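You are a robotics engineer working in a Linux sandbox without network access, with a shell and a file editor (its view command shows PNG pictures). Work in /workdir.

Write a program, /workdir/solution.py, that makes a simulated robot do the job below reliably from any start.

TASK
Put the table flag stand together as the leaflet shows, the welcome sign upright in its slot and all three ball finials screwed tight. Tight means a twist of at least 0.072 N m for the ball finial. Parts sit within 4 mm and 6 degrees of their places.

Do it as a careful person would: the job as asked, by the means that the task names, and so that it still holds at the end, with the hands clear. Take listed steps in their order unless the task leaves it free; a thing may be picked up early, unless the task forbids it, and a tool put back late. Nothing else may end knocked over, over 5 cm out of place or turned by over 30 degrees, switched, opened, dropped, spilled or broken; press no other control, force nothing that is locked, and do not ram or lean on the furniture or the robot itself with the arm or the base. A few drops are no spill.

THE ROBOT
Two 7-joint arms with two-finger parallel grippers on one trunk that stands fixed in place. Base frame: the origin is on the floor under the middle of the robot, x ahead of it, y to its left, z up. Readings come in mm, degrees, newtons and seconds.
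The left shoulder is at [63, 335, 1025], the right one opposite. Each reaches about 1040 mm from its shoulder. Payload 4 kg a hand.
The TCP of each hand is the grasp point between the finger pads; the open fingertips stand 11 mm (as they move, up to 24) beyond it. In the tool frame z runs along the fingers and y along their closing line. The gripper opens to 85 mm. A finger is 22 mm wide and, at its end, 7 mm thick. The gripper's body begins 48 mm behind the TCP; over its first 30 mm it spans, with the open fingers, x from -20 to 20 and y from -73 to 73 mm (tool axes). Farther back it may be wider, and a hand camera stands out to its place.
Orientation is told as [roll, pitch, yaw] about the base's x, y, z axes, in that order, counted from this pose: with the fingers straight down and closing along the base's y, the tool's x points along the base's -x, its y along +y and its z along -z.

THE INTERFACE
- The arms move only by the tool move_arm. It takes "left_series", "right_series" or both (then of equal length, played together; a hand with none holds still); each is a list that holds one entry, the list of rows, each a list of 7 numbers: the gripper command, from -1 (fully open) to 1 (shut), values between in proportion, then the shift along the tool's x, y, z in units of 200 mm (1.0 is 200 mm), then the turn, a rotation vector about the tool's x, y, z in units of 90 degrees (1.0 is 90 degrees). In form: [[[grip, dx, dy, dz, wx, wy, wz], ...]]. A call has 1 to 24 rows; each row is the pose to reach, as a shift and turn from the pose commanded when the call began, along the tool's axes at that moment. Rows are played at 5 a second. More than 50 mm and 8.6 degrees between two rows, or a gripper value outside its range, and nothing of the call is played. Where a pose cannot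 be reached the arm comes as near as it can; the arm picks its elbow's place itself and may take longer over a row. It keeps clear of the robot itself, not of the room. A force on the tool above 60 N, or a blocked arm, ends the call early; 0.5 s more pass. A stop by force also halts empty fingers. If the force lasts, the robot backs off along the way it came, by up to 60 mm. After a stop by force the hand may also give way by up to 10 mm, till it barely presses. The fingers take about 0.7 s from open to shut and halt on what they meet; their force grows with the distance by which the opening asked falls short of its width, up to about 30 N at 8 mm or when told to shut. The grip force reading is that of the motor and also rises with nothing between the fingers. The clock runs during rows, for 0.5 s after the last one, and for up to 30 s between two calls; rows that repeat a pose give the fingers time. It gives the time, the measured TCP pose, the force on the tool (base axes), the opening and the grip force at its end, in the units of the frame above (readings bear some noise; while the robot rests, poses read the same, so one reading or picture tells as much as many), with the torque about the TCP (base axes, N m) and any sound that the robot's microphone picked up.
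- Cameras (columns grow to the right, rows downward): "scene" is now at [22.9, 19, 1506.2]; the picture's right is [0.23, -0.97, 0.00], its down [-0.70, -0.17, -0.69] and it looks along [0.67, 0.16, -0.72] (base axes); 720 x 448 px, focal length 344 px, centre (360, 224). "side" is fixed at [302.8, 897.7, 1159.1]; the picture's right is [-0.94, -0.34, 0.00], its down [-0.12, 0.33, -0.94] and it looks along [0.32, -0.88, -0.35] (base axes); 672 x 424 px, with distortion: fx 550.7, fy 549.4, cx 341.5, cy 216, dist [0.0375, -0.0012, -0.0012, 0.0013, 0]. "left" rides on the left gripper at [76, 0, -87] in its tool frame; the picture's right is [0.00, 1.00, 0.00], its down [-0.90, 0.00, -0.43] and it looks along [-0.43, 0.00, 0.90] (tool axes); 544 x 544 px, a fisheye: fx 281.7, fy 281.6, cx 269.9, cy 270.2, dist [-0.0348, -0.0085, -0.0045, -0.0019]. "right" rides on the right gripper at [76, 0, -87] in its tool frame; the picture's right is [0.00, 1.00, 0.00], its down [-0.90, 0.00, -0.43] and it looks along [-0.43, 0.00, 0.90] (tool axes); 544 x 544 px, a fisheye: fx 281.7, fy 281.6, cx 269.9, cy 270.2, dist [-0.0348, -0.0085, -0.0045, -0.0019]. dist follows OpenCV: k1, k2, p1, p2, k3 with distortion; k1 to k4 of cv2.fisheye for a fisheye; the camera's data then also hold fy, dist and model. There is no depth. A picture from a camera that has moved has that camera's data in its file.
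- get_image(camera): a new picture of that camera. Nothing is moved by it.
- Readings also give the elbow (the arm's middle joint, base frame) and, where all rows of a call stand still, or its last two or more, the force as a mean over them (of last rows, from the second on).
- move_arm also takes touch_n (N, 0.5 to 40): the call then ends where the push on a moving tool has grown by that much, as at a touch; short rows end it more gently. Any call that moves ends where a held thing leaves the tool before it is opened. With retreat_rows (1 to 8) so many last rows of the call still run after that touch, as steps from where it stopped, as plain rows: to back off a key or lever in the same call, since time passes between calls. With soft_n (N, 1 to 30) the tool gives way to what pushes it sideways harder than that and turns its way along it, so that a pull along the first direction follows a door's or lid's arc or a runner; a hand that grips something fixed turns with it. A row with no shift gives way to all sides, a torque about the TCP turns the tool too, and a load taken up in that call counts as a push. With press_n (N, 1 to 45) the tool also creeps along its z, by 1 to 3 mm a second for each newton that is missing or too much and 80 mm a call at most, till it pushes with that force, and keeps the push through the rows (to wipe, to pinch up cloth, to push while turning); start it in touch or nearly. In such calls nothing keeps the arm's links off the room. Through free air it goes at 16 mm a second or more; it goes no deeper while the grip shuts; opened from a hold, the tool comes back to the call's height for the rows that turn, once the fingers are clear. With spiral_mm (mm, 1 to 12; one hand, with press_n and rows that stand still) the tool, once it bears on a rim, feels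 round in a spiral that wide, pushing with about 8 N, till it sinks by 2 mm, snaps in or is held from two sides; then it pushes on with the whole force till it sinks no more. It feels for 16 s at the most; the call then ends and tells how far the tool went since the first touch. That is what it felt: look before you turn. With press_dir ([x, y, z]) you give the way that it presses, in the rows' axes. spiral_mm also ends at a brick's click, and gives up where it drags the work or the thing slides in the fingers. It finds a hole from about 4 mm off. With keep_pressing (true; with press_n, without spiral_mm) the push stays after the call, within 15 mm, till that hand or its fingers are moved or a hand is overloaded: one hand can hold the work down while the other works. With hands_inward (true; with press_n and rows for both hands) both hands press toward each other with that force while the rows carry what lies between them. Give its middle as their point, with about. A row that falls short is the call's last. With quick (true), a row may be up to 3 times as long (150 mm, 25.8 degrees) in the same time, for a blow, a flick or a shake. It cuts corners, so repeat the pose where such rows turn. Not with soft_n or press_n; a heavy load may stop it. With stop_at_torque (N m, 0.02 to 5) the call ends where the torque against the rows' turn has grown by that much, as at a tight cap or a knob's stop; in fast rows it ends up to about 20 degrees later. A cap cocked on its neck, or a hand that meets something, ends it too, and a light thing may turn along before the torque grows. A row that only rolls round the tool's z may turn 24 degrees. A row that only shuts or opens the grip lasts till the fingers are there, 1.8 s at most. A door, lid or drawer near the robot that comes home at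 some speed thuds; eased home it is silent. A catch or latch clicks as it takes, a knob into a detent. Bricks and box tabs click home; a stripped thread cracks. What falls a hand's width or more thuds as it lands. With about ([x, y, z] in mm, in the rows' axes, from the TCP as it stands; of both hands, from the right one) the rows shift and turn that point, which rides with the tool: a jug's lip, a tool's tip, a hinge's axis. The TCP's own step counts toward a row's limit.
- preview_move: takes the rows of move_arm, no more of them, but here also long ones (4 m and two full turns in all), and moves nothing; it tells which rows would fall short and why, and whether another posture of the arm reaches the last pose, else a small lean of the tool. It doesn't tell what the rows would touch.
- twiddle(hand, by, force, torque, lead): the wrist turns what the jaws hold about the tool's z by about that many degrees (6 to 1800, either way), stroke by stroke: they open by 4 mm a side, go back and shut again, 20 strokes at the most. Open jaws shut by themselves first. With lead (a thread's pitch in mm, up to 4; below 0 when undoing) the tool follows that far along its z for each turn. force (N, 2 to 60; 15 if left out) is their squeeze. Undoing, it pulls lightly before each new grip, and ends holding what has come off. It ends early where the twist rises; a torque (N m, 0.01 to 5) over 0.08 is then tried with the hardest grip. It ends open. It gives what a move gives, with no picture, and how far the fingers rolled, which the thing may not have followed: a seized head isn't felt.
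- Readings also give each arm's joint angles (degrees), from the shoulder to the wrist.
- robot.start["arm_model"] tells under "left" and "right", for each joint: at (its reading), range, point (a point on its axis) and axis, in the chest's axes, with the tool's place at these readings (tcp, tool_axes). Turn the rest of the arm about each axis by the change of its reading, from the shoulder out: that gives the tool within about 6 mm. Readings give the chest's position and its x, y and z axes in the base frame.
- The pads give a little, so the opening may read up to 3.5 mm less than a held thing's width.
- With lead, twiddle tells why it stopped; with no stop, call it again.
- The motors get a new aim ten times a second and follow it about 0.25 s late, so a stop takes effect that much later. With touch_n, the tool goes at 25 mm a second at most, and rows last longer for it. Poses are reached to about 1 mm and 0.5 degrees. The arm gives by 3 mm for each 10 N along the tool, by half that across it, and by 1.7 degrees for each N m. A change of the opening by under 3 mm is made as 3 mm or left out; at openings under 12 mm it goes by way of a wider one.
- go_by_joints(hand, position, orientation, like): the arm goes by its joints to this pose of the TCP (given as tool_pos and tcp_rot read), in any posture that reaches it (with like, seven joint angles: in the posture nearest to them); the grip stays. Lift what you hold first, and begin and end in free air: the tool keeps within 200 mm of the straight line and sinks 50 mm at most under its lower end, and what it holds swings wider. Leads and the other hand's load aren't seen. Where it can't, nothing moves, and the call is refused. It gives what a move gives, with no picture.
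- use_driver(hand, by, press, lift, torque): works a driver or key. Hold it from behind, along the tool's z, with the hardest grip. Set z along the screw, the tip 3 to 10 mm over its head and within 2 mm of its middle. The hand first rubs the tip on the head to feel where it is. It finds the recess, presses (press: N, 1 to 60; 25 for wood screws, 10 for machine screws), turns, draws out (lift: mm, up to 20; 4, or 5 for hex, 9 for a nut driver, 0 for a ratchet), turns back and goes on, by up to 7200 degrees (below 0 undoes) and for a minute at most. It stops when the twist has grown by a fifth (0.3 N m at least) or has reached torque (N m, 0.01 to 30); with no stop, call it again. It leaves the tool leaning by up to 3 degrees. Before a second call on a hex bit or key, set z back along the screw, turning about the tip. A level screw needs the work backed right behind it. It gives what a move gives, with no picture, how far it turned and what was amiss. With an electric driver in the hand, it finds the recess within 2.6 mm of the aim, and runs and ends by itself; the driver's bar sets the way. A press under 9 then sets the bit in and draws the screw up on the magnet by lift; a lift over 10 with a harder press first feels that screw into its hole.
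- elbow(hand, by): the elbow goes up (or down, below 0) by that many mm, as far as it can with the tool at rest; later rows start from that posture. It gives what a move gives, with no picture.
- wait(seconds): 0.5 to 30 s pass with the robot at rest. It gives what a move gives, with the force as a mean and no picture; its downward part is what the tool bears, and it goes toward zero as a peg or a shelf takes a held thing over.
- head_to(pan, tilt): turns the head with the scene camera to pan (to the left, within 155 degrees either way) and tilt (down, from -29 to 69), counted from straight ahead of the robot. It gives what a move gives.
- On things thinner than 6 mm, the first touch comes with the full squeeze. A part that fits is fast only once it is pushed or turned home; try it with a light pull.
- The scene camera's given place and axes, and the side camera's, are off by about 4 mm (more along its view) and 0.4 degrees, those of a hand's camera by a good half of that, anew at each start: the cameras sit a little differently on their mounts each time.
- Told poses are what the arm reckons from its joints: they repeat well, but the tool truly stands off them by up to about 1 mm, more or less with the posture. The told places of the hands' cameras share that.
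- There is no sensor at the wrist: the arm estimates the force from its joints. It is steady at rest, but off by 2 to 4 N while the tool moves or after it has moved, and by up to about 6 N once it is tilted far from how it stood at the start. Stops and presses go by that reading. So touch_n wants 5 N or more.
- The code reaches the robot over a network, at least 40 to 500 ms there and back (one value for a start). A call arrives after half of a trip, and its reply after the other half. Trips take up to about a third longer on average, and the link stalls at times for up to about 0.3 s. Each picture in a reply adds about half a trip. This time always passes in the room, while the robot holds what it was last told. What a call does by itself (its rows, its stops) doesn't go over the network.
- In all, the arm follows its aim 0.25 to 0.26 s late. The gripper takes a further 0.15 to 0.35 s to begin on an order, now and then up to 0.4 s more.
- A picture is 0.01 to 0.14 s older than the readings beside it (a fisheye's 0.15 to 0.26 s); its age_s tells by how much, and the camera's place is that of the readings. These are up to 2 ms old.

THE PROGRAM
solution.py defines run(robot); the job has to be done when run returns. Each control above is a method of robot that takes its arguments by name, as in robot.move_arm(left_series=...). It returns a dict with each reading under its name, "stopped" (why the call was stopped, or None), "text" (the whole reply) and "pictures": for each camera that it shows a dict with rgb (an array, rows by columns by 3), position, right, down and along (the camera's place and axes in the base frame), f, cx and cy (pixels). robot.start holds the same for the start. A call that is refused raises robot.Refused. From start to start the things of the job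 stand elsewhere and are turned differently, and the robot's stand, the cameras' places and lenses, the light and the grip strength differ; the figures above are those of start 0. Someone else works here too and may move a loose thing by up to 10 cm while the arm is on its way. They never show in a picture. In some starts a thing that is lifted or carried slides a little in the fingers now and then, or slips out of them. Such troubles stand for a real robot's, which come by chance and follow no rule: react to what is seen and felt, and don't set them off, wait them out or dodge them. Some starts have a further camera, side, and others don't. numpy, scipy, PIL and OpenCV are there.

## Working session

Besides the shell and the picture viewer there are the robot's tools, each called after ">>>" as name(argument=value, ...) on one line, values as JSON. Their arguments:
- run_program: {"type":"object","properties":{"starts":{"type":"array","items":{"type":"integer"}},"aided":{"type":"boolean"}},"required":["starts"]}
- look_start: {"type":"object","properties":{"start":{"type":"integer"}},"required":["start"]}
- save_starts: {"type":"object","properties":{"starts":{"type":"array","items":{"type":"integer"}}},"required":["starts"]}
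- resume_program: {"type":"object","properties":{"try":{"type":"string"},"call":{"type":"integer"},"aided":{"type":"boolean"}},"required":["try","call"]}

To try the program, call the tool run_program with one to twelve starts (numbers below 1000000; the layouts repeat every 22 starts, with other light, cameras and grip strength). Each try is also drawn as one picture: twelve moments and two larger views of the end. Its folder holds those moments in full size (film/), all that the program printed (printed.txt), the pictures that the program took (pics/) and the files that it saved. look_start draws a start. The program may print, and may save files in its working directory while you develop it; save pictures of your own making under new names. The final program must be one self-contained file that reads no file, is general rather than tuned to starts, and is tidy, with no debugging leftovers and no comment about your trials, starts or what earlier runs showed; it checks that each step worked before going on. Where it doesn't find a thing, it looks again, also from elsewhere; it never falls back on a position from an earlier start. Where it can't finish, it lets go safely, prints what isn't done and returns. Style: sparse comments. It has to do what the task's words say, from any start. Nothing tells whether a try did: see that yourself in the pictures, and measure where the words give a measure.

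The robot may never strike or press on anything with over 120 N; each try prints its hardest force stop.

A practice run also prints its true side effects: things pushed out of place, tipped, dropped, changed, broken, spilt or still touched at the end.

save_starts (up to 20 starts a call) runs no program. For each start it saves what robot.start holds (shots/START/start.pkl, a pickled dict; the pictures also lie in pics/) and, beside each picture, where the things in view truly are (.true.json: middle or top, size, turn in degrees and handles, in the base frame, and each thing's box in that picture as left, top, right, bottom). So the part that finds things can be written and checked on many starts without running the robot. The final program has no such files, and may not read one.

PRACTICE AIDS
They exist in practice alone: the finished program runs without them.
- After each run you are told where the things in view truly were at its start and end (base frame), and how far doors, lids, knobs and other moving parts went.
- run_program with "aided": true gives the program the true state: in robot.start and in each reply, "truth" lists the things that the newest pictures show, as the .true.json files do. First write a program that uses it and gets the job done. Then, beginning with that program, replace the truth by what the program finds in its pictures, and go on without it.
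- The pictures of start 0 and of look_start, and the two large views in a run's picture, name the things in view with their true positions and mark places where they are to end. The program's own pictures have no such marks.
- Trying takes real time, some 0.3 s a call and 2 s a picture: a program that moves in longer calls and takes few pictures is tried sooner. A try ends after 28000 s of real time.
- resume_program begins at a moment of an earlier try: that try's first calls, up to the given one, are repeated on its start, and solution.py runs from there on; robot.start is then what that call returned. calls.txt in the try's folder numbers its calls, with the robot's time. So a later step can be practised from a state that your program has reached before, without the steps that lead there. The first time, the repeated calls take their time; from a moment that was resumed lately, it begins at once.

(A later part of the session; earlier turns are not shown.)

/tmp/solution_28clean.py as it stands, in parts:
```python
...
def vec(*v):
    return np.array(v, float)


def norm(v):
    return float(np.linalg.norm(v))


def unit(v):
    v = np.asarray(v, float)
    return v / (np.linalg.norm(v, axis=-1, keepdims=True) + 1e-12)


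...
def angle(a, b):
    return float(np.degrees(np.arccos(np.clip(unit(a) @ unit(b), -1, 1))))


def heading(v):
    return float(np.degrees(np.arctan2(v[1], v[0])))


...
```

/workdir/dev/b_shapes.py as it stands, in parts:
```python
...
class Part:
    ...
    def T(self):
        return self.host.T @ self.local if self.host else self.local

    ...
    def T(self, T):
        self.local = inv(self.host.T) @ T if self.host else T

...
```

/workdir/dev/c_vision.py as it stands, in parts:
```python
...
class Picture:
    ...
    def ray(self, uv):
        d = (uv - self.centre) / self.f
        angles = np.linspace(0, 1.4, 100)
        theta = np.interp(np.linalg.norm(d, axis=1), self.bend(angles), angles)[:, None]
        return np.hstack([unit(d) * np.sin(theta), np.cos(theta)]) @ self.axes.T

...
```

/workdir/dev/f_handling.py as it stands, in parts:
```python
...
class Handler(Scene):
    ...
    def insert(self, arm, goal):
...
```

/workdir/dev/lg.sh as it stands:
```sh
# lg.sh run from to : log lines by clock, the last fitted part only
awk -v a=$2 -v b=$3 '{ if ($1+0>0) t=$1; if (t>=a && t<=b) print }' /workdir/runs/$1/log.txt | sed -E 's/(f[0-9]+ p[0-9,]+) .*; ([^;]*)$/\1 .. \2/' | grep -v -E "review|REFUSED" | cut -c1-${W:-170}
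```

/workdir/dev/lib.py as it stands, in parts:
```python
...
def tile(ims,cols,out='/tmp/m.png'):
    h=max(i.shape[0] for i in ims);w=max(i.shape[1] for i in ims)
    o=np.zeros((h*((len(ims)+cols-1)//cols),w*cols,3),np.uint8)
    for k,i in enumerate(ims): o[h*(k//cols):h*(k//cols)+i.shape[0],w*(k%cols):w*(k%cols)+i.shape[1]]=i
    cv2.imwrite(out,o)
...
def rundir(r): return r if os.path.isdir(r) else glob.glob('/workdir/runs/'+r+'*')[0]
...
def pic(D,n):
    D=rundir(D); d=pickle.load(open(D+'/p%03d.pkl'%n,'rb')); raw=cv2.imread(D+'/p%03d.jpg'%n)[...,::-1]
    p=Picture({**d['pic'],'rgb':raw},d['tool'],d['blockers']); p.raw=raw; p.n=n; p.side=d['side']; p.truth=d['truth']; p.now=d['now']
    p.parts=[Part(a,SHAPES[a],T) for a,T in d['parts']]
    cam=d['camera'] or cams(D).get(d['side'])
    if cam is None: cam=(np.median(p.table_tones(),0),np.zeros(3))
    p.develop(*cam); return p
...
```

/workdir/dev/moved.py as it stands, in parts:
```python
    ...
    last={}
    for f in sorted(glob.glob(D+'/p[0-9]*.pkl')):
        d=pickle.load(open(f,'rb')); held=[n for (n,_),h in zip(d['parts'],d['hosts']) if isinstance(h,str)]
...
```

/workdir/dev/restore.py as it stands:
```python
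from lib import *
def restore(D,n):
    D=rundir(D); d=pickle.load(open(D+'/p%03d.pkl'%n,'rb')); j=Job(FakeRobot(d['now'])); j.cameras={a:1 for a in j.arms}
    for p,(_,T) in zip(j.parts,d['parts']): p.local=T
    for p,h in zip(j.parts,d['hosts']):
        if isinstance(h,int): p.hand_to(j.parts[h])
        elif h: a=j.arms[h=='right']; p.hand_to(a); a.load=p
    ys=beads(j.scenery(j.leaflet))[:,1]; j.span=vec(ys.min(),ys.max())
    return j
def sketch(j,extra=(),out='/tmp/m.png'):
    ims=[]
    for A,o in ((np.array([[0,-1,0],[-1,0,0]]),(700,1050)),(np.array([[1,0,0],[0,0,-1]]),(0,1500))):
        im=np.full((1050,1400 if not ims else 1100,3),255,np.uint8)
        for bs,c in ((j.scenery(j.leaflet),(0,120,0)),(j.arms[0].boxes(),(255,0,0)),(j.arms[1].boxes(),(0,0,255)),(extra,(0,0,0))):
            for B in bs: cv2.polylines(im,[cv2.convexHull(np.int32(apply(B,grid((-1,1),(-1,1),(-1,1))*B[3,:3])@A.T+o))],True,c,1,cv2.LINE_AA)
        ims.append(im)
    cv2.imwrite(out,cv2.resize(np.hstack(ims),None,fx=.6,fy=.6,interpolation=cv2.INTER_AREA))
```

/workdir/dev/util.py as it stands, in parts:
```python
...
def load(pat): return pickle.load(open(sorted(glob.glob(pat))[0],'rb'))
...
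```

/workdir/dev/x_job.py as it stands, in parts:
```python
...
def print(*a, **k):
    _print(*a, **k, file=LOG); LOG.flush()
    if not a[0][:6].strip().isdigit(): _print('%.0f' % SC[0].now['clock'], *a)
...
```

```bash
cd /workdir/dev; W=200 sh lg.sh 039_start99 1480 1680; echo; W=200 sh lg.sh 039_start104 1470 1600
```

```text
  1481  twist -50 open 17.6/11.6 grip 19.7/19.9 F [0.3, 1.6, -1.6] T [-0.18, -0.15, 0.18] | F [-1.1, 0.3, 0.9] T [-0.42, 0.01, -0.38]
  1482  inspect f77 p159 .. ball f 32/45 d[-0.1 -0.  -0.4] err [ 1.8  0.2 -0.4] tilt 1/1
  1482   left 0.00
  1492  inspect f78 p160,161 .. ball f 15/33 32/49 d[-3.8  0.7 -0.1] err [ 0.1 -0.1 -0.2] tilt 0/0
  1496  twist 4 open 17.2/25.2 grip 19.3/0.2 F [-1.0, 2.1, -0.9] T [-0.29, -0.11, 0.17] | F [-2.1, 0.6, -2.2] T [-0.4, -0.45, 0.02]
  1501  inspect f79 p162,163 .. ball f 15/31 36/49 d[-0.4 -0.2 -0.3] err [ 0.   0.1 -0.4] tilt 0/0
  1505 STEP ['put a finial on'] cpu 85
  1538 examine ball finial True p165 [630.2 164.9 748.6] err [-0.8  0.9 -0.4] yaw 167/167 tilt 91/88
  1538 pick ball finial left w18 slew 0 lean 30 [629.7 166.6 768.2]
  1560  close_in left open 17.6 off [ 0.4  0.4 -0.5] F [-3.0, 2.0, -0.3] | f80 p166 ball f 19/38 d[ 1.1 -1.3  0. ] err [ 0.3 -0.5 -0.3] yaw 168/167 tilt 91/88
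  1564  fit_load f81 p167 ball f 14/33 d[ 0.3 -0.1  0.4] err [ 1.4 -0.6  0.6] tilt 91/88
Could not put a finial on: the ball finial can't be placed as it is held
  1614 examine base True p169 [693.4 136.1 754.5] err [ 0.4  0.1 -0.5] yaw -83/-83 tilt 0/0
  1614  inspect f82 p168,169 .. welcom 2/30 28/42 d[ 0.8  0.6 -0.3] err [ 1.8  0.7 -0.3] yaw -83/97 tilt 2/0
  1614  inspect f83 p168,169 .. red fl 100/142 73/97 d[-0.5 -0.  -1.2] err [ 0.7  1.1 -0.9] yaw -40/-40 tilt 1/1
  1614  inspect f84 p168,169 .. pink f 69/102 58/95 d[ 0.1  0.7 -0.5] err [ 0.1  0.7 -0.3] yaw -37/-37 tilt 1/1
  1614  inspect f85 p168,169 .. ball f 16/39 20/26 d[-0.2  0.   0.1] err [ 0.3  0.9 -0. ] tilt 0/0
  1614 STEP ['put a finial on'] cpu 93
  1640  carry True lean 120
  1662  fit_load f86 p170,171,172 .. ball f 14/24 16/28 15/22 d[-0.   0.4  0.1] err [ 1.  -1.6  1.6] tilt 5/6
  1664  carry False lean 114
  1667  fit_load f87 p173,174 .. ball f 24/30 14/21 d[-0.2 -0.1 -0.4] err [ 0.8 -2.1  0.9] tilt 7/1
  1668  carry False lean 120
  1671  fit_load f88 p175,176 .. ball f 14/24 18/21 d[ 0.9 -0.1  0.4] err [ 1.6 -1.5  1.1] tilt 4/5
  1673  carry False lean 115

  1475  inspect f76 p147,148 .. ball f 22/42 7/10 d[-2.9  0.9 -0.3] err [-0.4  0.3 -0.3] tilt 0/0
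  1480  twist 10 open 17.3/28.1 grip 37.7/0.1 F [1.0, 0.3, 0.4] T [0.01, 0.01, -0.16] | F [0.8, -4.4, -0.7] T [0.31, 0.08, 0.48]
  1484  inspect f77 p149,150 .. ball f 26/40 8/11 d[ 0.5 -0.4 -0.5] err [ 0.3 -0.1 -0.5] tilt 0/0
  1488 STEP ['put a finial on'] cpu 79
  1520 examine ball finial True p152 [539.3 -47.7 748.5] err [ 0.3  0.3 -0.5] yaw -161/-161 tilt 89/88
  1520 pick ball finial right w18 slew 0 lean 14 [548.1 -44.4 767.2]
  1532 presence ball finial 0.00 [153]
Could not put a finial on: the ball finial isn't where it was
  1554 examine base True p155 [707.1  30.9 754.9] err [-0.9 -0.1 -0.1] yaw -90/-90 tilt 0/0
  1554 presence ball finial 0.00 [154, 155]
  1589 examine ball finial True p159 [ 618.4 -103.6  748.5] err [ 0.4  0.4 -0.5] yaw 146/-163 tilt 88/88
  1589  inspect f78 p154,155 .. welcom 26/35 14/21 d[ 0.2  0.7 -0.4] err [-0.4  0.3 -0.4] yaw 91/-89 tilt 0/0
  1589  inspect f79 p154,155 .. red fl 81/101 100/132 d[ 0.6 -0.1 -0.7] err [-0.9  0.2 -0.3] yaw -44/-44 tilt 1/1
  1589  inspect f80 p154,155 .. pink f 88/118 129/161 d[-0.2  0.2 -0.6] err [-0.3  0.7 -0.5] yaw -45/-45 tilt 1/2
  1589  inspect f81 p154,155 .. ball f 27/34 10/14 d[-0.3 -0.3 -0.3] err [-0.4  0.3 -0.3] tilt 0/0
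  1589 STEP ['put a finial on'] cpu 85
```

```bash
cd /workdir/runs/039_start100; ls | grep -v -E '^[pf][0-9]+' ; awk '$0 ~ /^/' calls.txt | head -3 | cut -c1-250; grep -n -E " (46[5-9]|4[7-9][0-9]|50[0-9])(\.[0-9]+)? ?s" calls.txt | cut -c1-330 | head -30
```

```text
calls.txt
film
film.png
log.txt
pics
printed.txt
solution.py
1 7.6 s go_by_joints
2 15.7 s go_by_joints
3 16.9 s wait
243:243 466.9 s move_arm
244:244 468.1 s wait
245:245 468.3 s get_image
246:246 469.7 s wait
247:247 469.9 s get_image
248:248 472.2 s go_by_joints
249:249 475.2 s go_by_joints
250:250 478.0 s go_by_joints
251:251 479.6 s go_by_joints
252:252 481.3 s go_by_joints
253:253 484.3 s go_by_joints
254:254 487.5 s go_by_joints
255:255 488.7 s go_by_joints
256:256 489.9 s wait
257:257 490.1 s get_image
258:258 492.9 s go_by_joints
259:259 497.6 s go_by_joints
260:260 498.7 s move_arm
261:261 505.9 s go_by_joints
262:262 507.1 s wait
263:263 507.3 s get_image
264:264 508.8 s go_by_joints
```

```bash
cd /workdir/dev; cat ../runs/039_start100/printed.txt; grep -n "blocked" -B3 -A3 ../runs/039_start100/log.txt | cut -c1-200; export OMP_NUM_THREADS=1; cat > /tmp/a.py <<'EOF'
import sys; sys.path.insert(0,'/workdir/dev')
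from restore import *
D=rundir('039_start100')
for n in (50,51,52,53):
    d=pickle.load(open(D+'/p%03d.pkl'%n,'rb')); w=d['now']
    print(n,d['side'],w['clock'],w['left_tool_pos'],w['left_tcp_rot'],w['left_joint angles'],'R',w['right_tool_pos'],w['right_tcp_rot'])
tile([pic(D,n).raw[...,::-1] for n in (50,51,52,53)],4)
EOF
python /tmp/a.py; ls ../runs/039_start100/film ../runs/039_start100/pics | head -40
```

```text
493 Could not set a mast: stopped (left hand): the arm was blocked (hand on something outside); the commanded pose is now the measured one
2170 The flag stand is together.
2170 cpu 123 pictures 215
50-   470  offset [ 0.3 -0.5  0.1]
51-   470  confirm f17 p50,51 base 196/271 62/103 d[ 0.1 -0.2 -0. ] err [ 0.8  0.1 -0. ] yaw 88/89 tilt 0/0; short  79/110 97/132 d[ 0.   0.  -0.6] err [ 1.1 -0.3 -1.1] tilt 0/0
52-   470 STEP ['set a mast'] cpu 31
53:Could not set a mast: stopped (left hand): the arm was blocked (hand on something outside); the commanded pose is now the measured one
54-   493 review 
55-   521 examine base True p54 [705.5  -5.4 755.1] err [-0.5  0.6  0.1] yaw 89/89 tilt 0/0
56-   521  inspect f18 p53,54 base 193/269 210/291 d[ 0.3 -0.   0. ] err [-0.2  0.6  0. ] yaw 89/89 tilt 0/0; welcom 27/37 18/31 d[ 0.1 -0.1 -0.1] err [ 0.3  0.9 -0.1] yaw 89/-92 tilt 1/0
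50 right 468.1 [707.2, 190.6, 822.8] [-45.1, 0.1, 60.1] [-5.2, 47.5, -13.3, 104.0, 44.9, -15.4, 71.7] R [658.4, 63.2, 846.3] [0.3, -44.5, 30.0]
51 left 469.7 [707.2, 190.6, 822.8] [-45.1, 0.1, 60.1] [-5.2, 47.5, -13.3, 104.0, 44.9, -15.4, 71.7] R [658.4, 63.2, 846.2] [0.3, -44.5, 30.0]
52 left 489.9 [741.8, 311.9, 969.7] [-15.0, 0.0, 60.3] [-7.7, 46.9, -13.7, 52.5, 2.9, 68.3, 118.3] R [429.7, -449.7, 1049.9] [0.1, 10.1, -179.9]
53 right 507.1 [429.5, 449.6, 1050.5] [-0.1, 10.0, 179.8] [-19.4, 4.9, 1.7, 101.5, -4.1, 64.3, 22.7] R [561.7, 72.1, 910.2] [0.1, 15.2, 150.3]
../runs/039_start100/film:
00_0s.png
01_54s.png
02_125s.png
03_200s.png
04_307s.png
05_478s.png
06_732s.png
07_905s.png
08_1127s.png
09_1391s.png
10_1806s.png
11_2171s.png

../runs/039_start100/pics:
000_left.json
000_left.png
000_right.json
000_right.png
000_scene.json
000_scene.png
000_side.json
000_side.png
006_left.json
006_left.png
010_left.json
010_left.png
013_left.json
013_left.png
017_left.json
017_left.png
025_left.json
025_left.png
029_left.json
029_left.png
035_right.json
035_right.png
038_right.json
038_right.png
042_right.json
```

View /tmp/m.png

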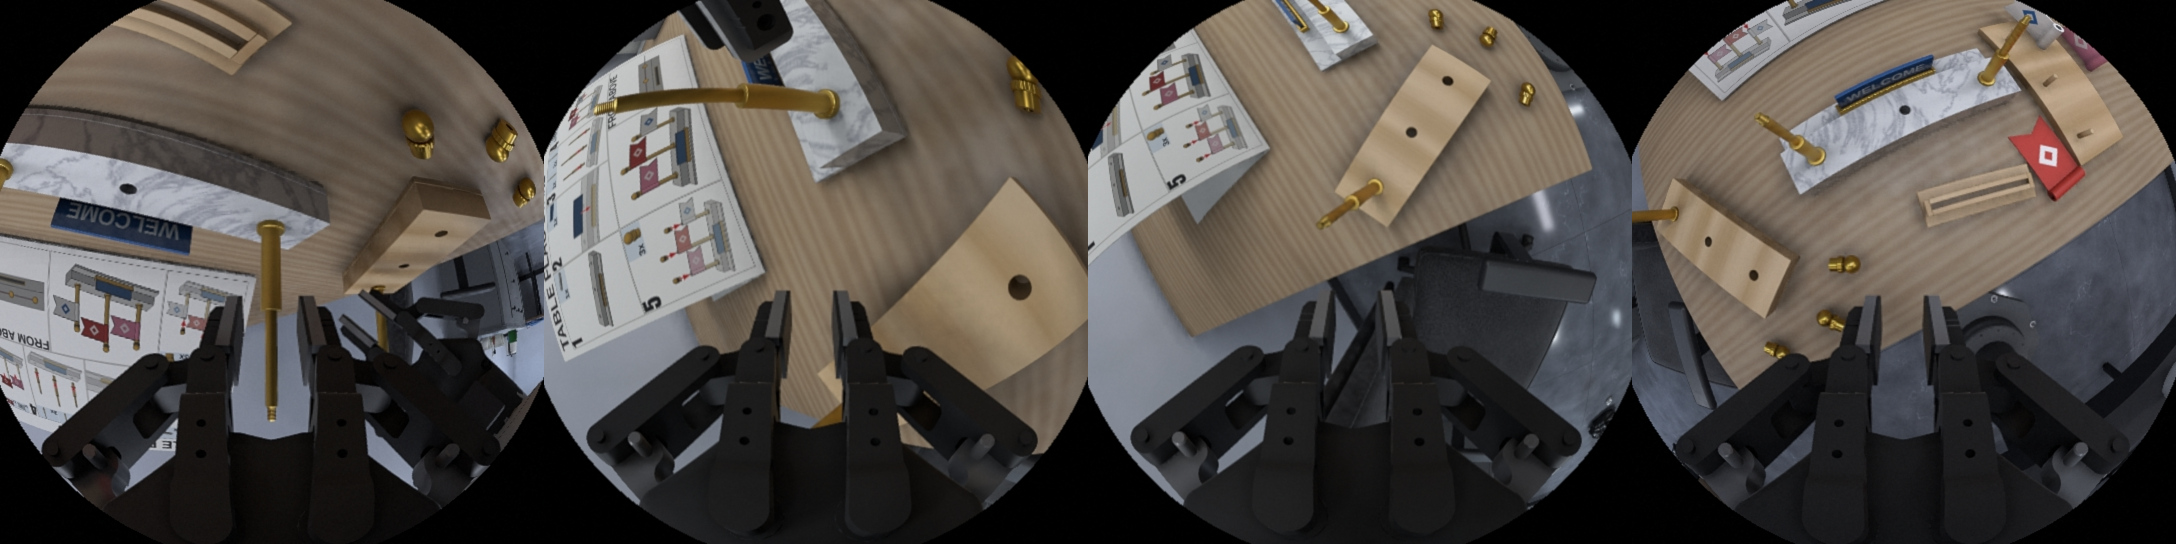

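```bash
cd /workdir/runs/039_start100; python -c "
import cv2,numpy as np
ims=[cv2.imread(f) for f in ('pics/000_scene.png','pics/000_side.png','film/05_478s.png','film/06_732s.png')]
print([i.shape for i in ims])
ims=[cv2.resize(i,(900,560)) for i in ims]
cv2.imwrite('/tmp/m.png',np.vstack([np.hstack(ims[:2]),np.hstack(ims[2:])]))"; cat pics/000_side.json | head -c 600
```

```text
[(448, 720, 3), (424, 672, 3), (400, 640, 3), (400, 640, 3)]
{"position": [249.8, 629.0, 1223.1], "right": [-0.8396, -0.5432, 0.0], "down": [-0.2613, 0.4039, -0.8767], "along": [0.4762, -0.7361, -0.4811], "f": 570.0, "cx": 341.5, "cy": 216.0, "fy": 568.7, "dist": [0.0375, -0.0012, -0.0012, 0.0013, 0], "model": "radial", "age_s": 0.057}
```

View /tmp/m.png

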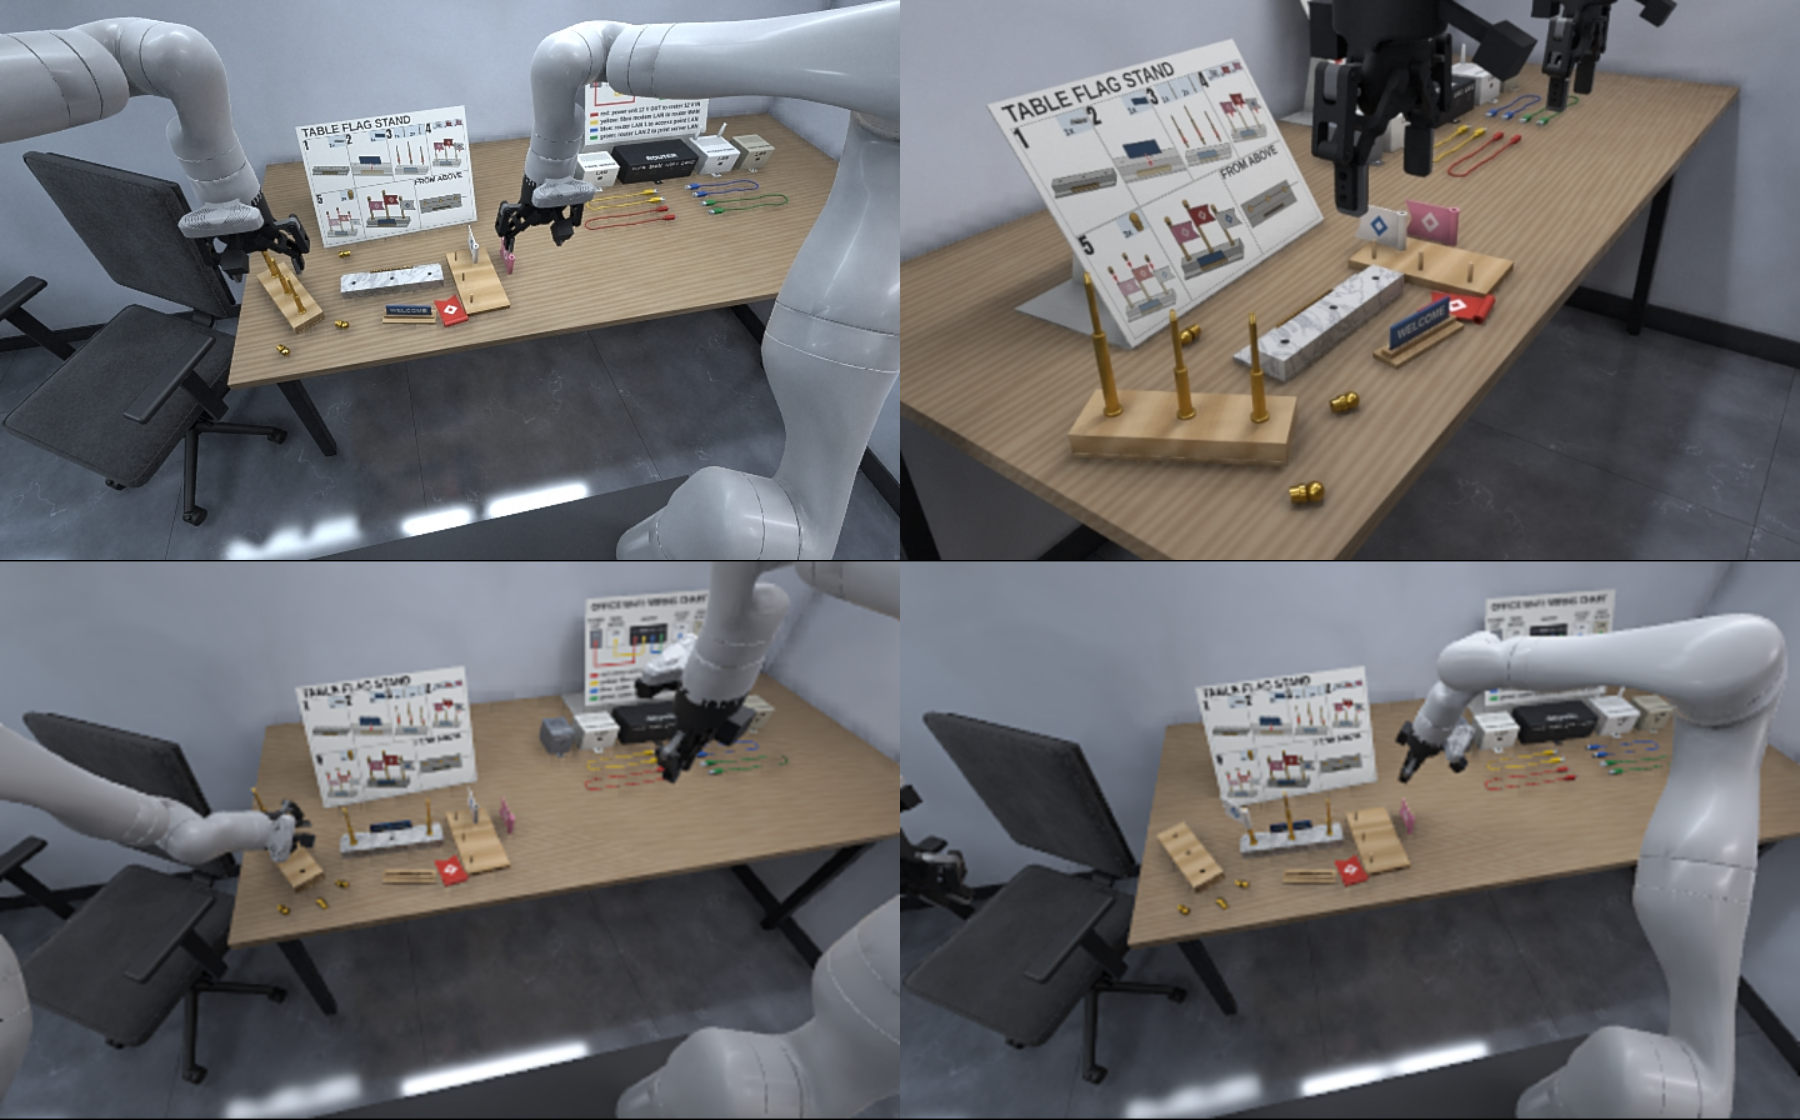

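```bash
cd /workdir; ls shots | tr '\n' ' '; python -c "
import cv2,numpy as np,glob
ims=[]
for n in range(22):
    i=cv2.imread(f'shots/{n}/pics/000_scene.png'); i=cv2.resize(i,(480,299),interpolation=cv2.INTER_AREA); cv2.putText(i,str(n),(5,25),0,.9,(0,0,255),2); ims.append(i)
ims+=[0*ims[0]]*2
cv2.imwrite('/tmp/m.png',np.vstack([np.hstack(ims[k:k+4]) for k in range(0,24,4)]))"
```

```text
0 1 10 11 12 13 14 15 16 17 18 19 2 20 21 22 23 24 25 3 4 5 6 7 8 9 
```

View /tmp/m.png

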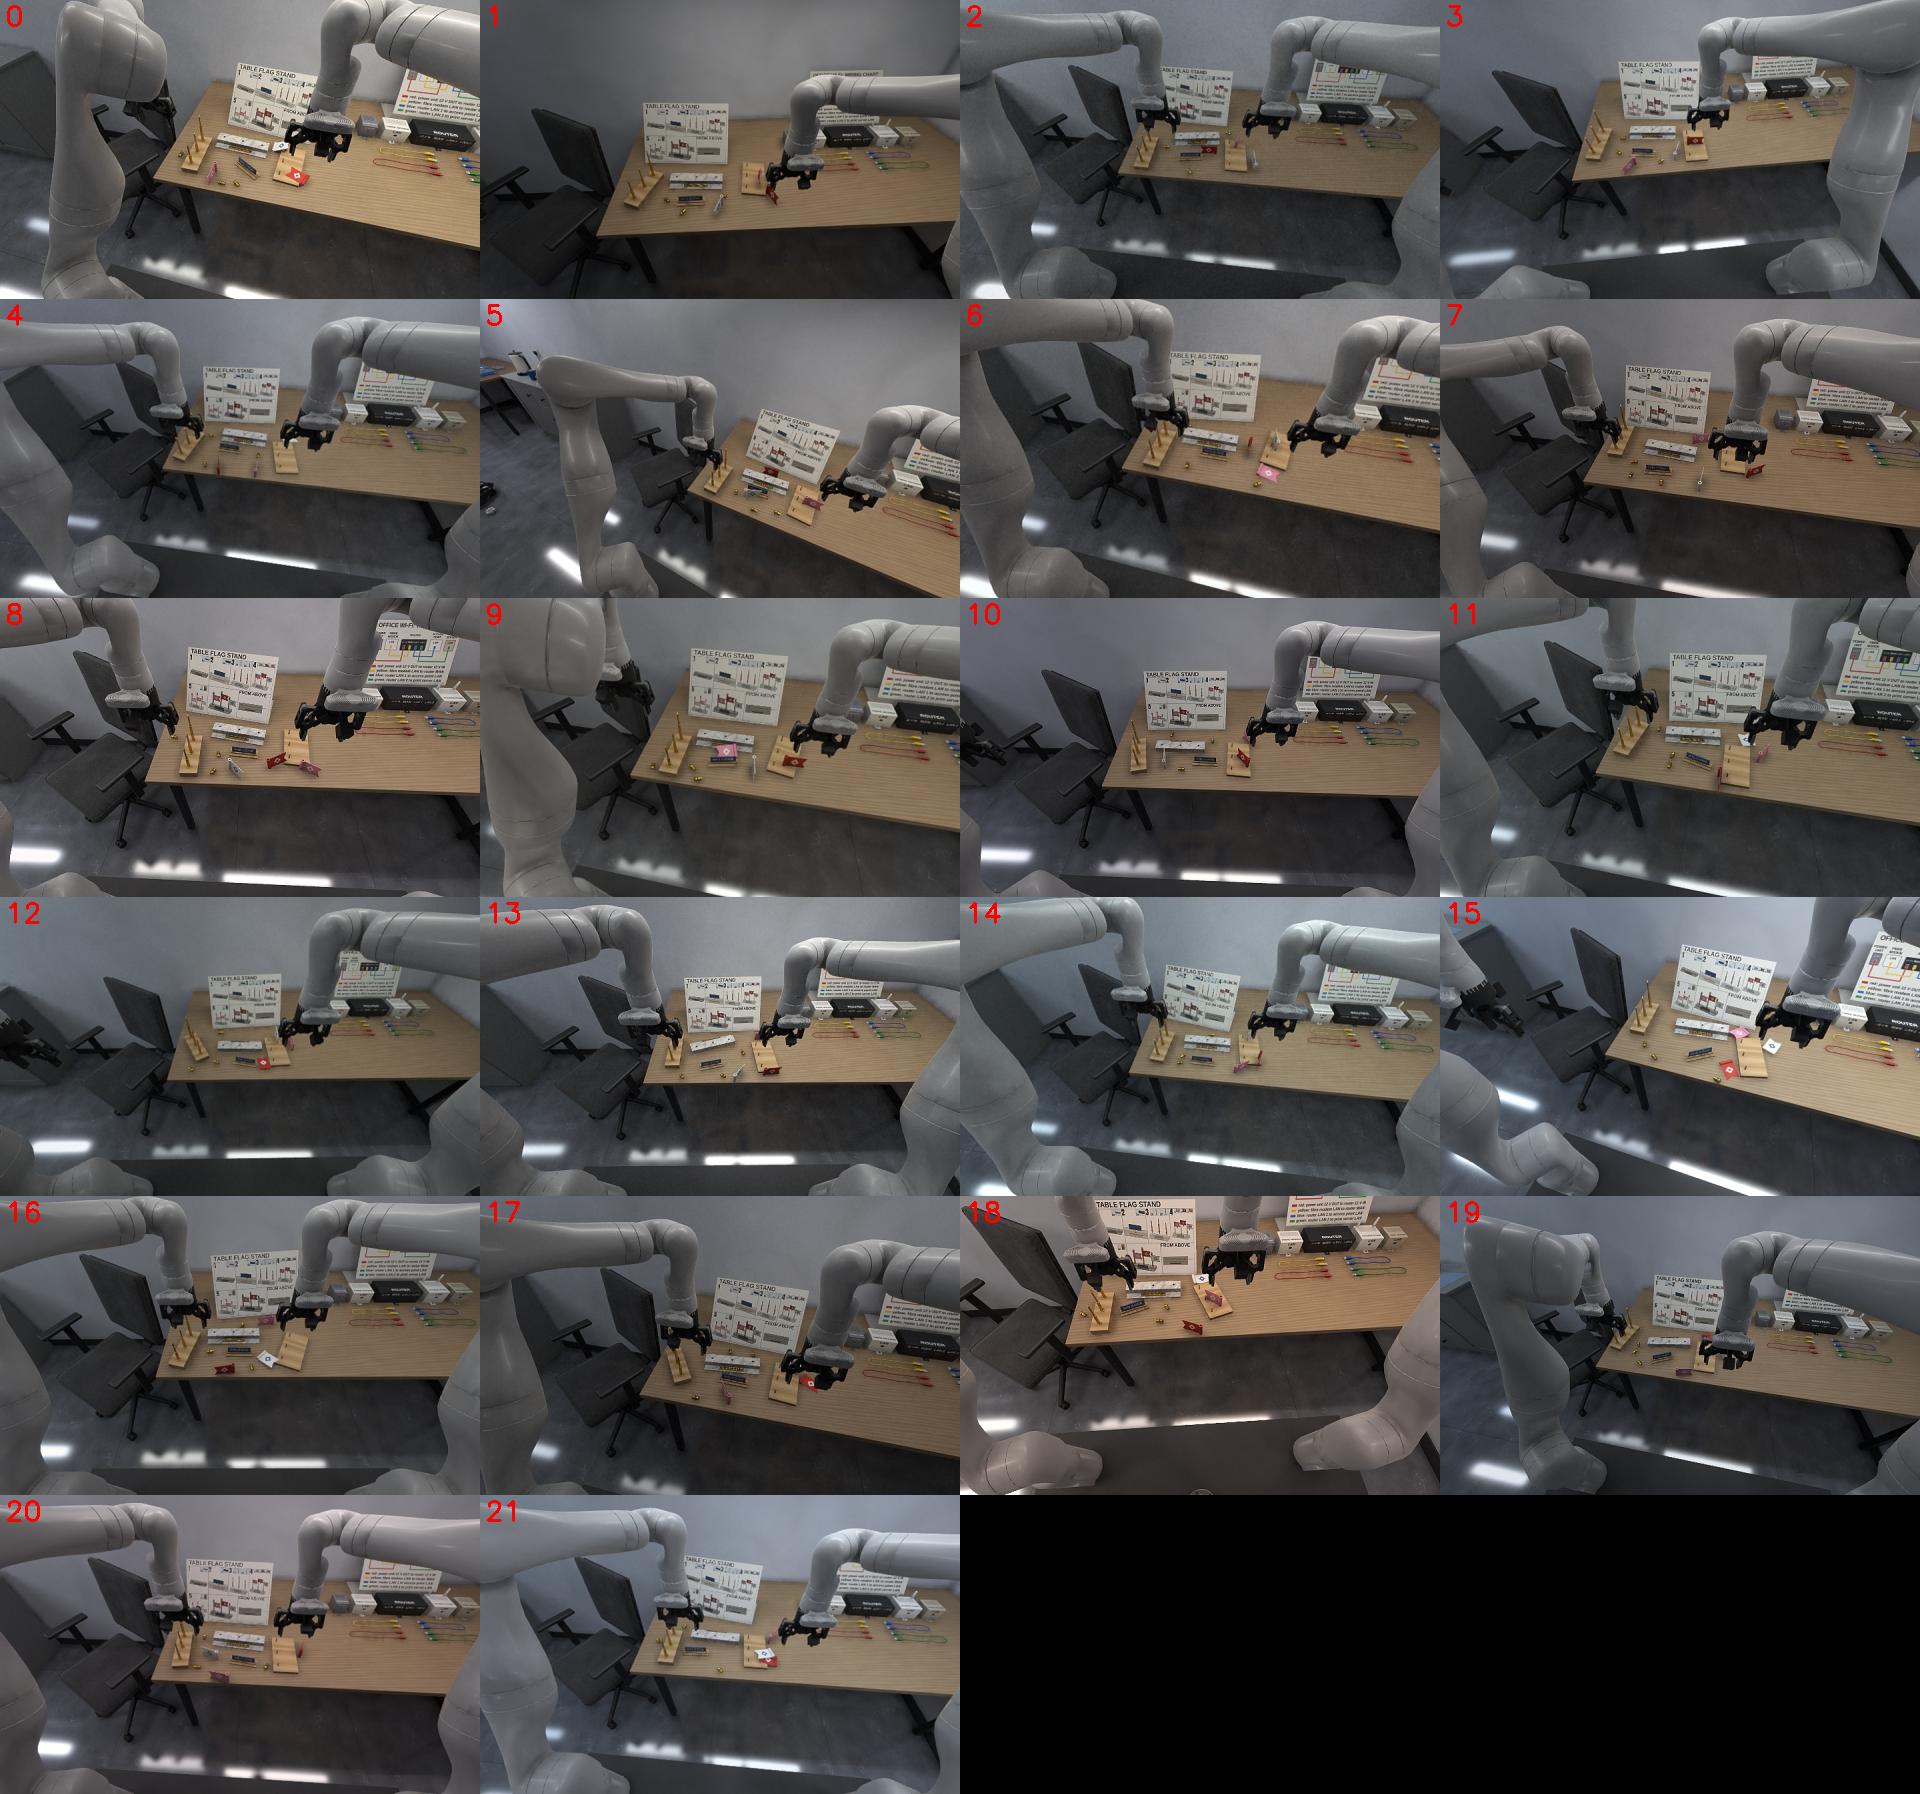

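```bash
cd /workdir/dev; export OMP_NUM_THREADS=1; cat > /tmp/a.py <<'EOF'
import sys; sys.path.insert(0,'/workdir/dev')
from lib import *
import json
D=rundir('039_start100')
# which hand pictures look toward the backrest
P=vec(900,560,950)
c=[]
for f in sorted(glob.glob(D+'/p[0-9]*.pkl')):
    d=pickle.load(open(f,'rb')); p=d['pic']; v=unit(P-vec(*p['position']))
    c.append((angle(v,vec(*p['along'])),int(f[-7:-4]),np.array(p['position'])))
c.sort(key=lambda x:x[0])
keep=[]
for a,n,e in c:
    if all(norm(e-k[2])>80 for k in keep): keep.append((a,n,e))
print(keep[:8])
ims=[]
for a,n,e in keep[:6]:
    im=np.uint8(255*(pic(D,n).raw[...,::-1]/255.)**.6).copy(); cv2.putText(im,str(n),(5,25),0,.9,(0,0,255),2); ims.append(im)
tile(ims,3)
for n in range(22):
    t=json.load(open(glob.glob(f'/workdir/shots/{n}/pics/000_scene.true.json')[0]))
    print(n,[(x['name'],x.get('centre')) for x in (t if isinstance(t,list) else t['things']) if 'leaf' in x['name'] or 'chair' in x['name'] or 'table' in x['name']])
EOF
python /tmp/a.py | head -12
```

```text
[(15.668330128242069, 74, array([560.5,  31.9, 935.6])), (15.931026500788551, 14, array([ 691.5, -208. ,  932.1])), (17.1825739113457, 85, array([ 556.6, -148. ,  936.8])), (33.191174968207655, 44, array([526.2, 138. , 867.2])), (34.12663266994811, 60, array([ 655.6, -164. ,  871. ])), (36.57952591370596, 70, array([632.8,  24.8, 991.4])), (39.62965069351833, 50, array([559.7,   5.3, 855.5])), (41.67184654874317, 56, array([717.7, 109.9, 997.3]))]
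0 []
1 []
2 []
3 []
4 []
5 []
6 []
7 []
8 []
9 []
10 []
```

View /tmp/m.png

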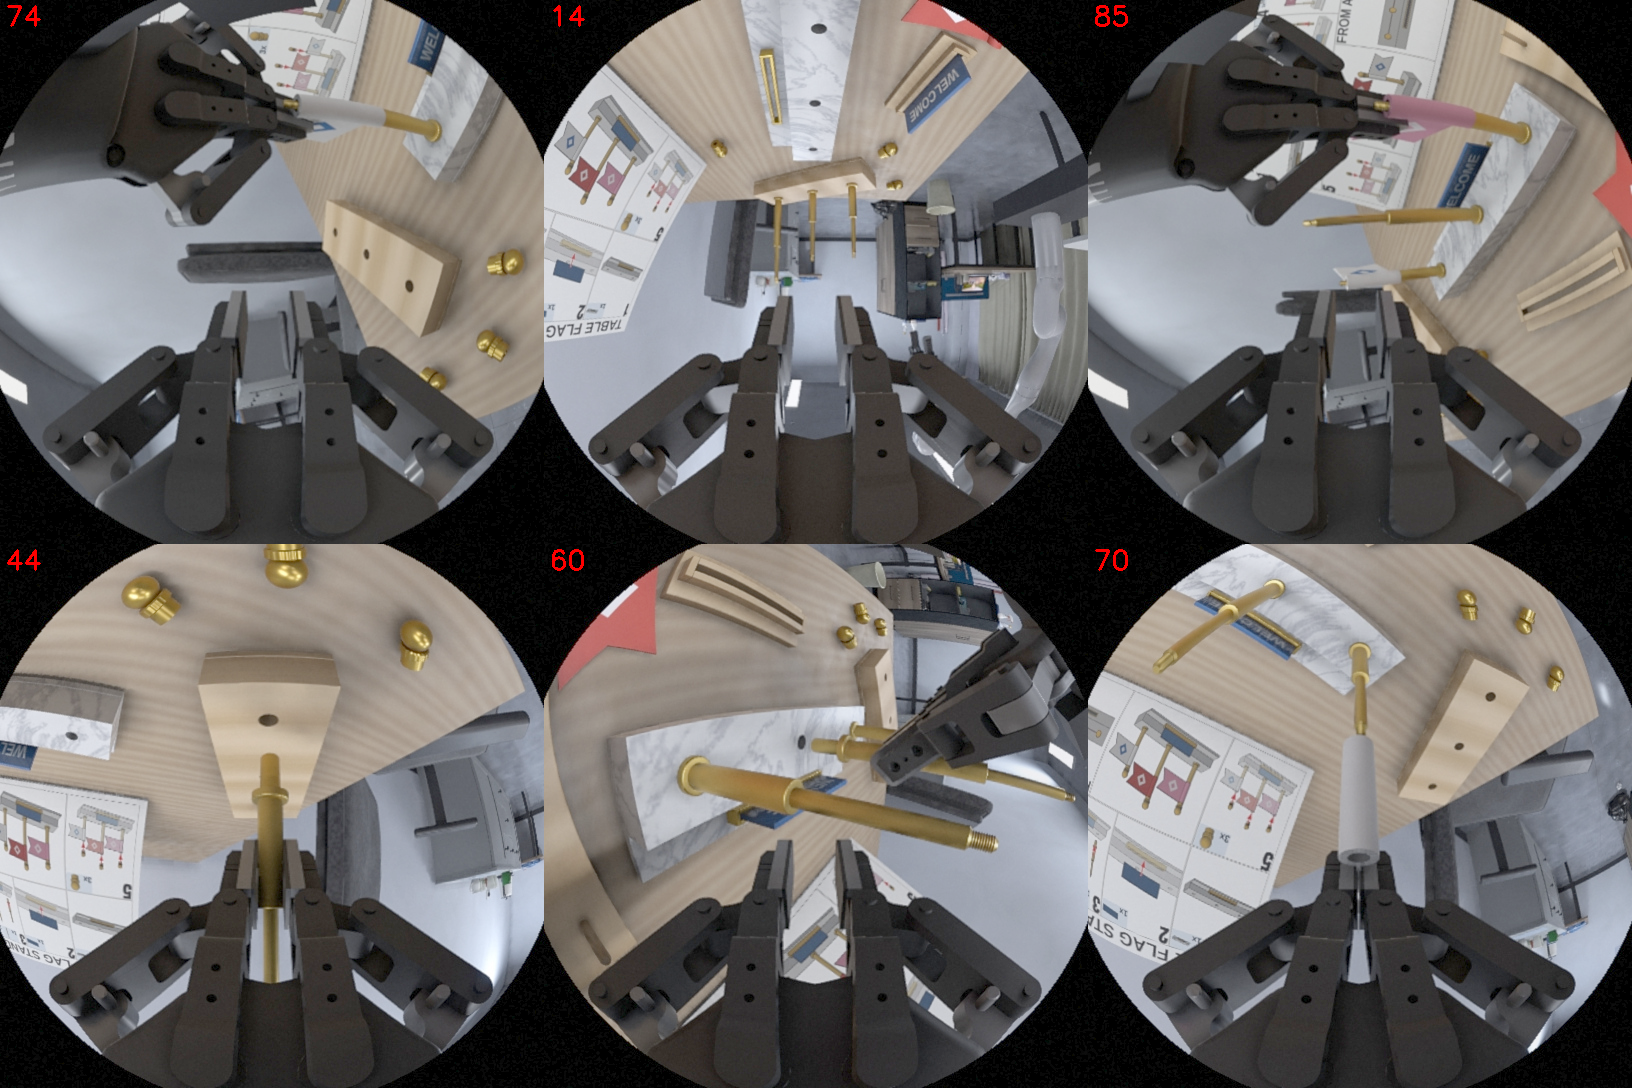

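```bash
cd /workdir/dev; export OMP_NUM_THREADS=1; cat > /tmp/a.py <<'EOF'
import sys; sys.path.insert(0,'/workdir/dev')
from lib import *
import json
D=rundir('039_start100')
c=json.load(open(D+'/pics/000_scene.json'))
def sray(u,v): return vec(*c['position']),unit(vec(*c['along'])+vec(*c['right'])*(u-c['cx'])/c['f']+vec(*c['down'])*(v-c['cy'])/c['f'])
def hray(n,u,v): p=pic(D,n); return p.eye,p.ray(np.array([[u,v]],float))[0]
def tri(*rs):
    A=sum(np.eye(3)-np.outer(d,d) for e,d in rs); b=sum((np.eye(3)-np.outer(d,d))@e for e,d in rs); P=np.linalg.solve(A,b)
    return P,[round(norm(np.cross(P-e,d))) for e,d in rs]
print('near top',tri(sray(143,146),hray(74,183,268),hray(14,196,304)))
print('far top',tri(sray(20,124),hray(14,162,295)))
for uv in ((184,309),(214,134)):
    e,d=sray(*uv); print('table corner',e+d*(740-e[2])/d[2])
e,d=sray(188,254); print([e+d*(z-e[2])/d[2] for z in (500,550,600,650)])
for r in sorted(glob.glob('/workdir/runs/03[159]_*')):
    d=pickle.load(open(r+'/p020.pkl','rb')); T=d['parts'][0][1]; P=dict(d['parts'])
    c=json.load(open(r+'/pics/000_scene.json')); im=cv2.imread(r+'/pics/000_scene.png')
    print(r[-12:],int(r.split('start')[1])%22,None if T is None else (T[:3,3],round(heading(T[:3,0]))),'mh',None if P['mast holder'] is None else P['mast holder'][:2,3])
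EOF
python /tmp/a.py
```

```text
near top (array([861.59, 429.44, 965.39]), [9, 12, 4])
far top (array([1117.93,  849.93,  944.64]), [10, 10])
table corner [482.27 346.75 740.  ]
table corner [1262.98  349.21  740.  ]
[array([858.42, 481.17, 500.  ]), array([816.69, 456.44, 550.  ]), array([774.96, 431.71, 600.  ]), array([733.22, 406.98, 650.  ])]
/031_start54 10 (array([864.74, 110.98, 742.19]), -88) mh [664.47 323.17]
/031_start55 11 (array([870.57,  14.47, 740.19]), -83) mh [689.25 356.38]
/031_start57 13 (array([842.2 , -34.45, 741.36]), -88) mh [678.1  225.96]
/031_start58 14 (array([864.25, 134.13, 742.08]), -102) mh [663.81 269.83]
/031_start59 15 (array([838.8 , 115.19, 742.84]), -95) mh [741.   413.77]
/031_start60 16 (array([865.93, -92.2 , 740.12]), -83) mh [632.34 244.99]
/031_start61 17 (array([863.52,  52.32, 738.97]), -95) mh [664.27 344.94]
/031_start62 18 (array([856.18, 177.46, 740.15]), -93) mh [633.48 366.49]
/031_start63 19 (array([859.83, 138.03, 741.39]), -90) mh [716.83 468.65]
/031_start64 20 (array([856.84, 114.84, 740.98]), -93) mh [651.57 295.93]
/031_start66 0 (array([871.07,  80.8 , 740.46]), -97) mh [655.82 359.76]
/031_start73 7 (array([865.93, 231.68, 742.03]), -91) mh [742.47 411.57]
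/035_start74 8 (array([876.44, 109.66, 739.99]), -101) mh [622.15 233.21]
/035_start75 9 (array([872.96, 113.16, 741.66]), -89) mh [617.14 298.57]
/035_start76 10 (array([865.97, 108.8 , 741.16]), -87) mh [662.72 322.83]
/035_start77 11 (array([869.86,  16.25, 740.41]), -82) mh [688.14 357.04]
/035_start78 12 (array([874.69, -48.66, 738.69]), -86) mh [696.18 235.57]
/035_start79 13 (array([840.76, -37.18, 741.07]), -88) mh [678.26 225.08]
/035_start80 14 (array([864.88, 136.54, 741.14]), -102) mh [664.1  270.57]
/035_start81 15 (array([840.04, 114.38, 740.1 ]), -95) mh [740.99 414.27]
/035_start82 16 (array([863.75, -89.55, 740.85]), -83) mh [631.67 243.92]
/035_start83 17 (array([863.02,  53.83, 739.89]), -95) mh [665.74 345.59]
/035_start84 18 (array([856.09, 176.95, 739.82]), -93) mh [633.4  365.76]
/035_start85 19 (array([862.91, 137.26, 738.47]), -90) mh [716.54 468.92]
039_start100 12 (array([870.93, -49.92, 742.27]), -86) mh [695.27 234.21]
039_start101 13 (array([839.95, -36.34, 741.72]), -88) mh [677.01 225.53]
039_start102 14 (array([864.95, 135.43, 739.53]), -101) mh [663.81 270.4 ]
039_start103 15 (array([839.12, 114.69, 740.36]), -95) mh [741.94 412.51]
039_start104 16 (array([863.42, -88.86, 740.7 ]), -83) mh [631.59 244.79]
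039_start105 17 (array([862.84,  51.43, 739.83]), -95) mh [664.23 344.23]
/039_start94 6 (array([858.7 , 157.77, 741.15]), -82) mh [620.29 322.2 ]
/039_start95 7 (array([866.15, 230.41, 740.57]), -91) mh [742.79 410.8 ]
/039_start96 8 (array([876.77, 111.37, 741.81]), -101) mh [622.61 233.34]
/039_start97 9 (array([871.81, 111.63, 741.05]), -89) mh [615.48 299.65]
/039_start98 10 (array([865.12, 110.85, 744.16]), -87) mh [664.33 322.39]
/039_start99 11 (array([870.29,  15.02, 740.14]), -82) mh [689.03 355.79]
```

```bash
cd /workdir; grep -l "blocked" runs/0[23]*/log.txt; grep -h "blocked" runs/0[23]*/log.txt | cut -c1-150; python - <<'EOF'
import cv2,json,numpy as np
# plan views of the table from the scene camera
ims=[]
for n in (12,19,7,3):
    c=json.load(open(f'shots/{n}/pics/000_scene.json')); im=cv2.imread(f'shots/{n}/pics/000_scene.png')
    y,x=np.meshgrid(np.arange(700,-1100,-2.),np.arange(1300,400,-2.))
    d=np.dstack([x,y,0*x+740])-c['position']; z=d@c['along']
    o=cv2.remap(im,np.float32(c['cx']+c['f']*(d@c['right'])/z),np.float32(c['cy']+c['f']*(d@c['down'])/z),1)
    o=np.uint8(255*(o/255.)**.7)
    for Y in range(600,-1100,-200): cv2.line(o,((700-Y)//2,0),((700-Y)//2,450),(0,255,0),1); cv2.putText(o,str(Y),((700-Y)//2,445),0,.45,(0,255,255),1)
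    for X in range(600,1300,200): cv2.line(o,(0,(1300-X)//2),(900,(1300-X)//2),(0,255,0),1); cv2.putText(o,str(X),(0,(1300-X)//2),0,.45,(0,255,255),1)
    ims.append(o)
cv2.imwrite('/tmp/m.png',np.vstack([np.hstack(ims[:2]),np.hstack(ims[2:])]))
EOF
```

```text
runs/027_start17/log.txt
runs/039_start100/log.txt
Could not turn the red flag aside: stopped in row 4 (right hand): the arm was blocked; the commanded pose is now the measured one
Could not set a mast: stopped (left hand): the arm was blocked (hand on something outside); the commanded pose is now the measured one
```

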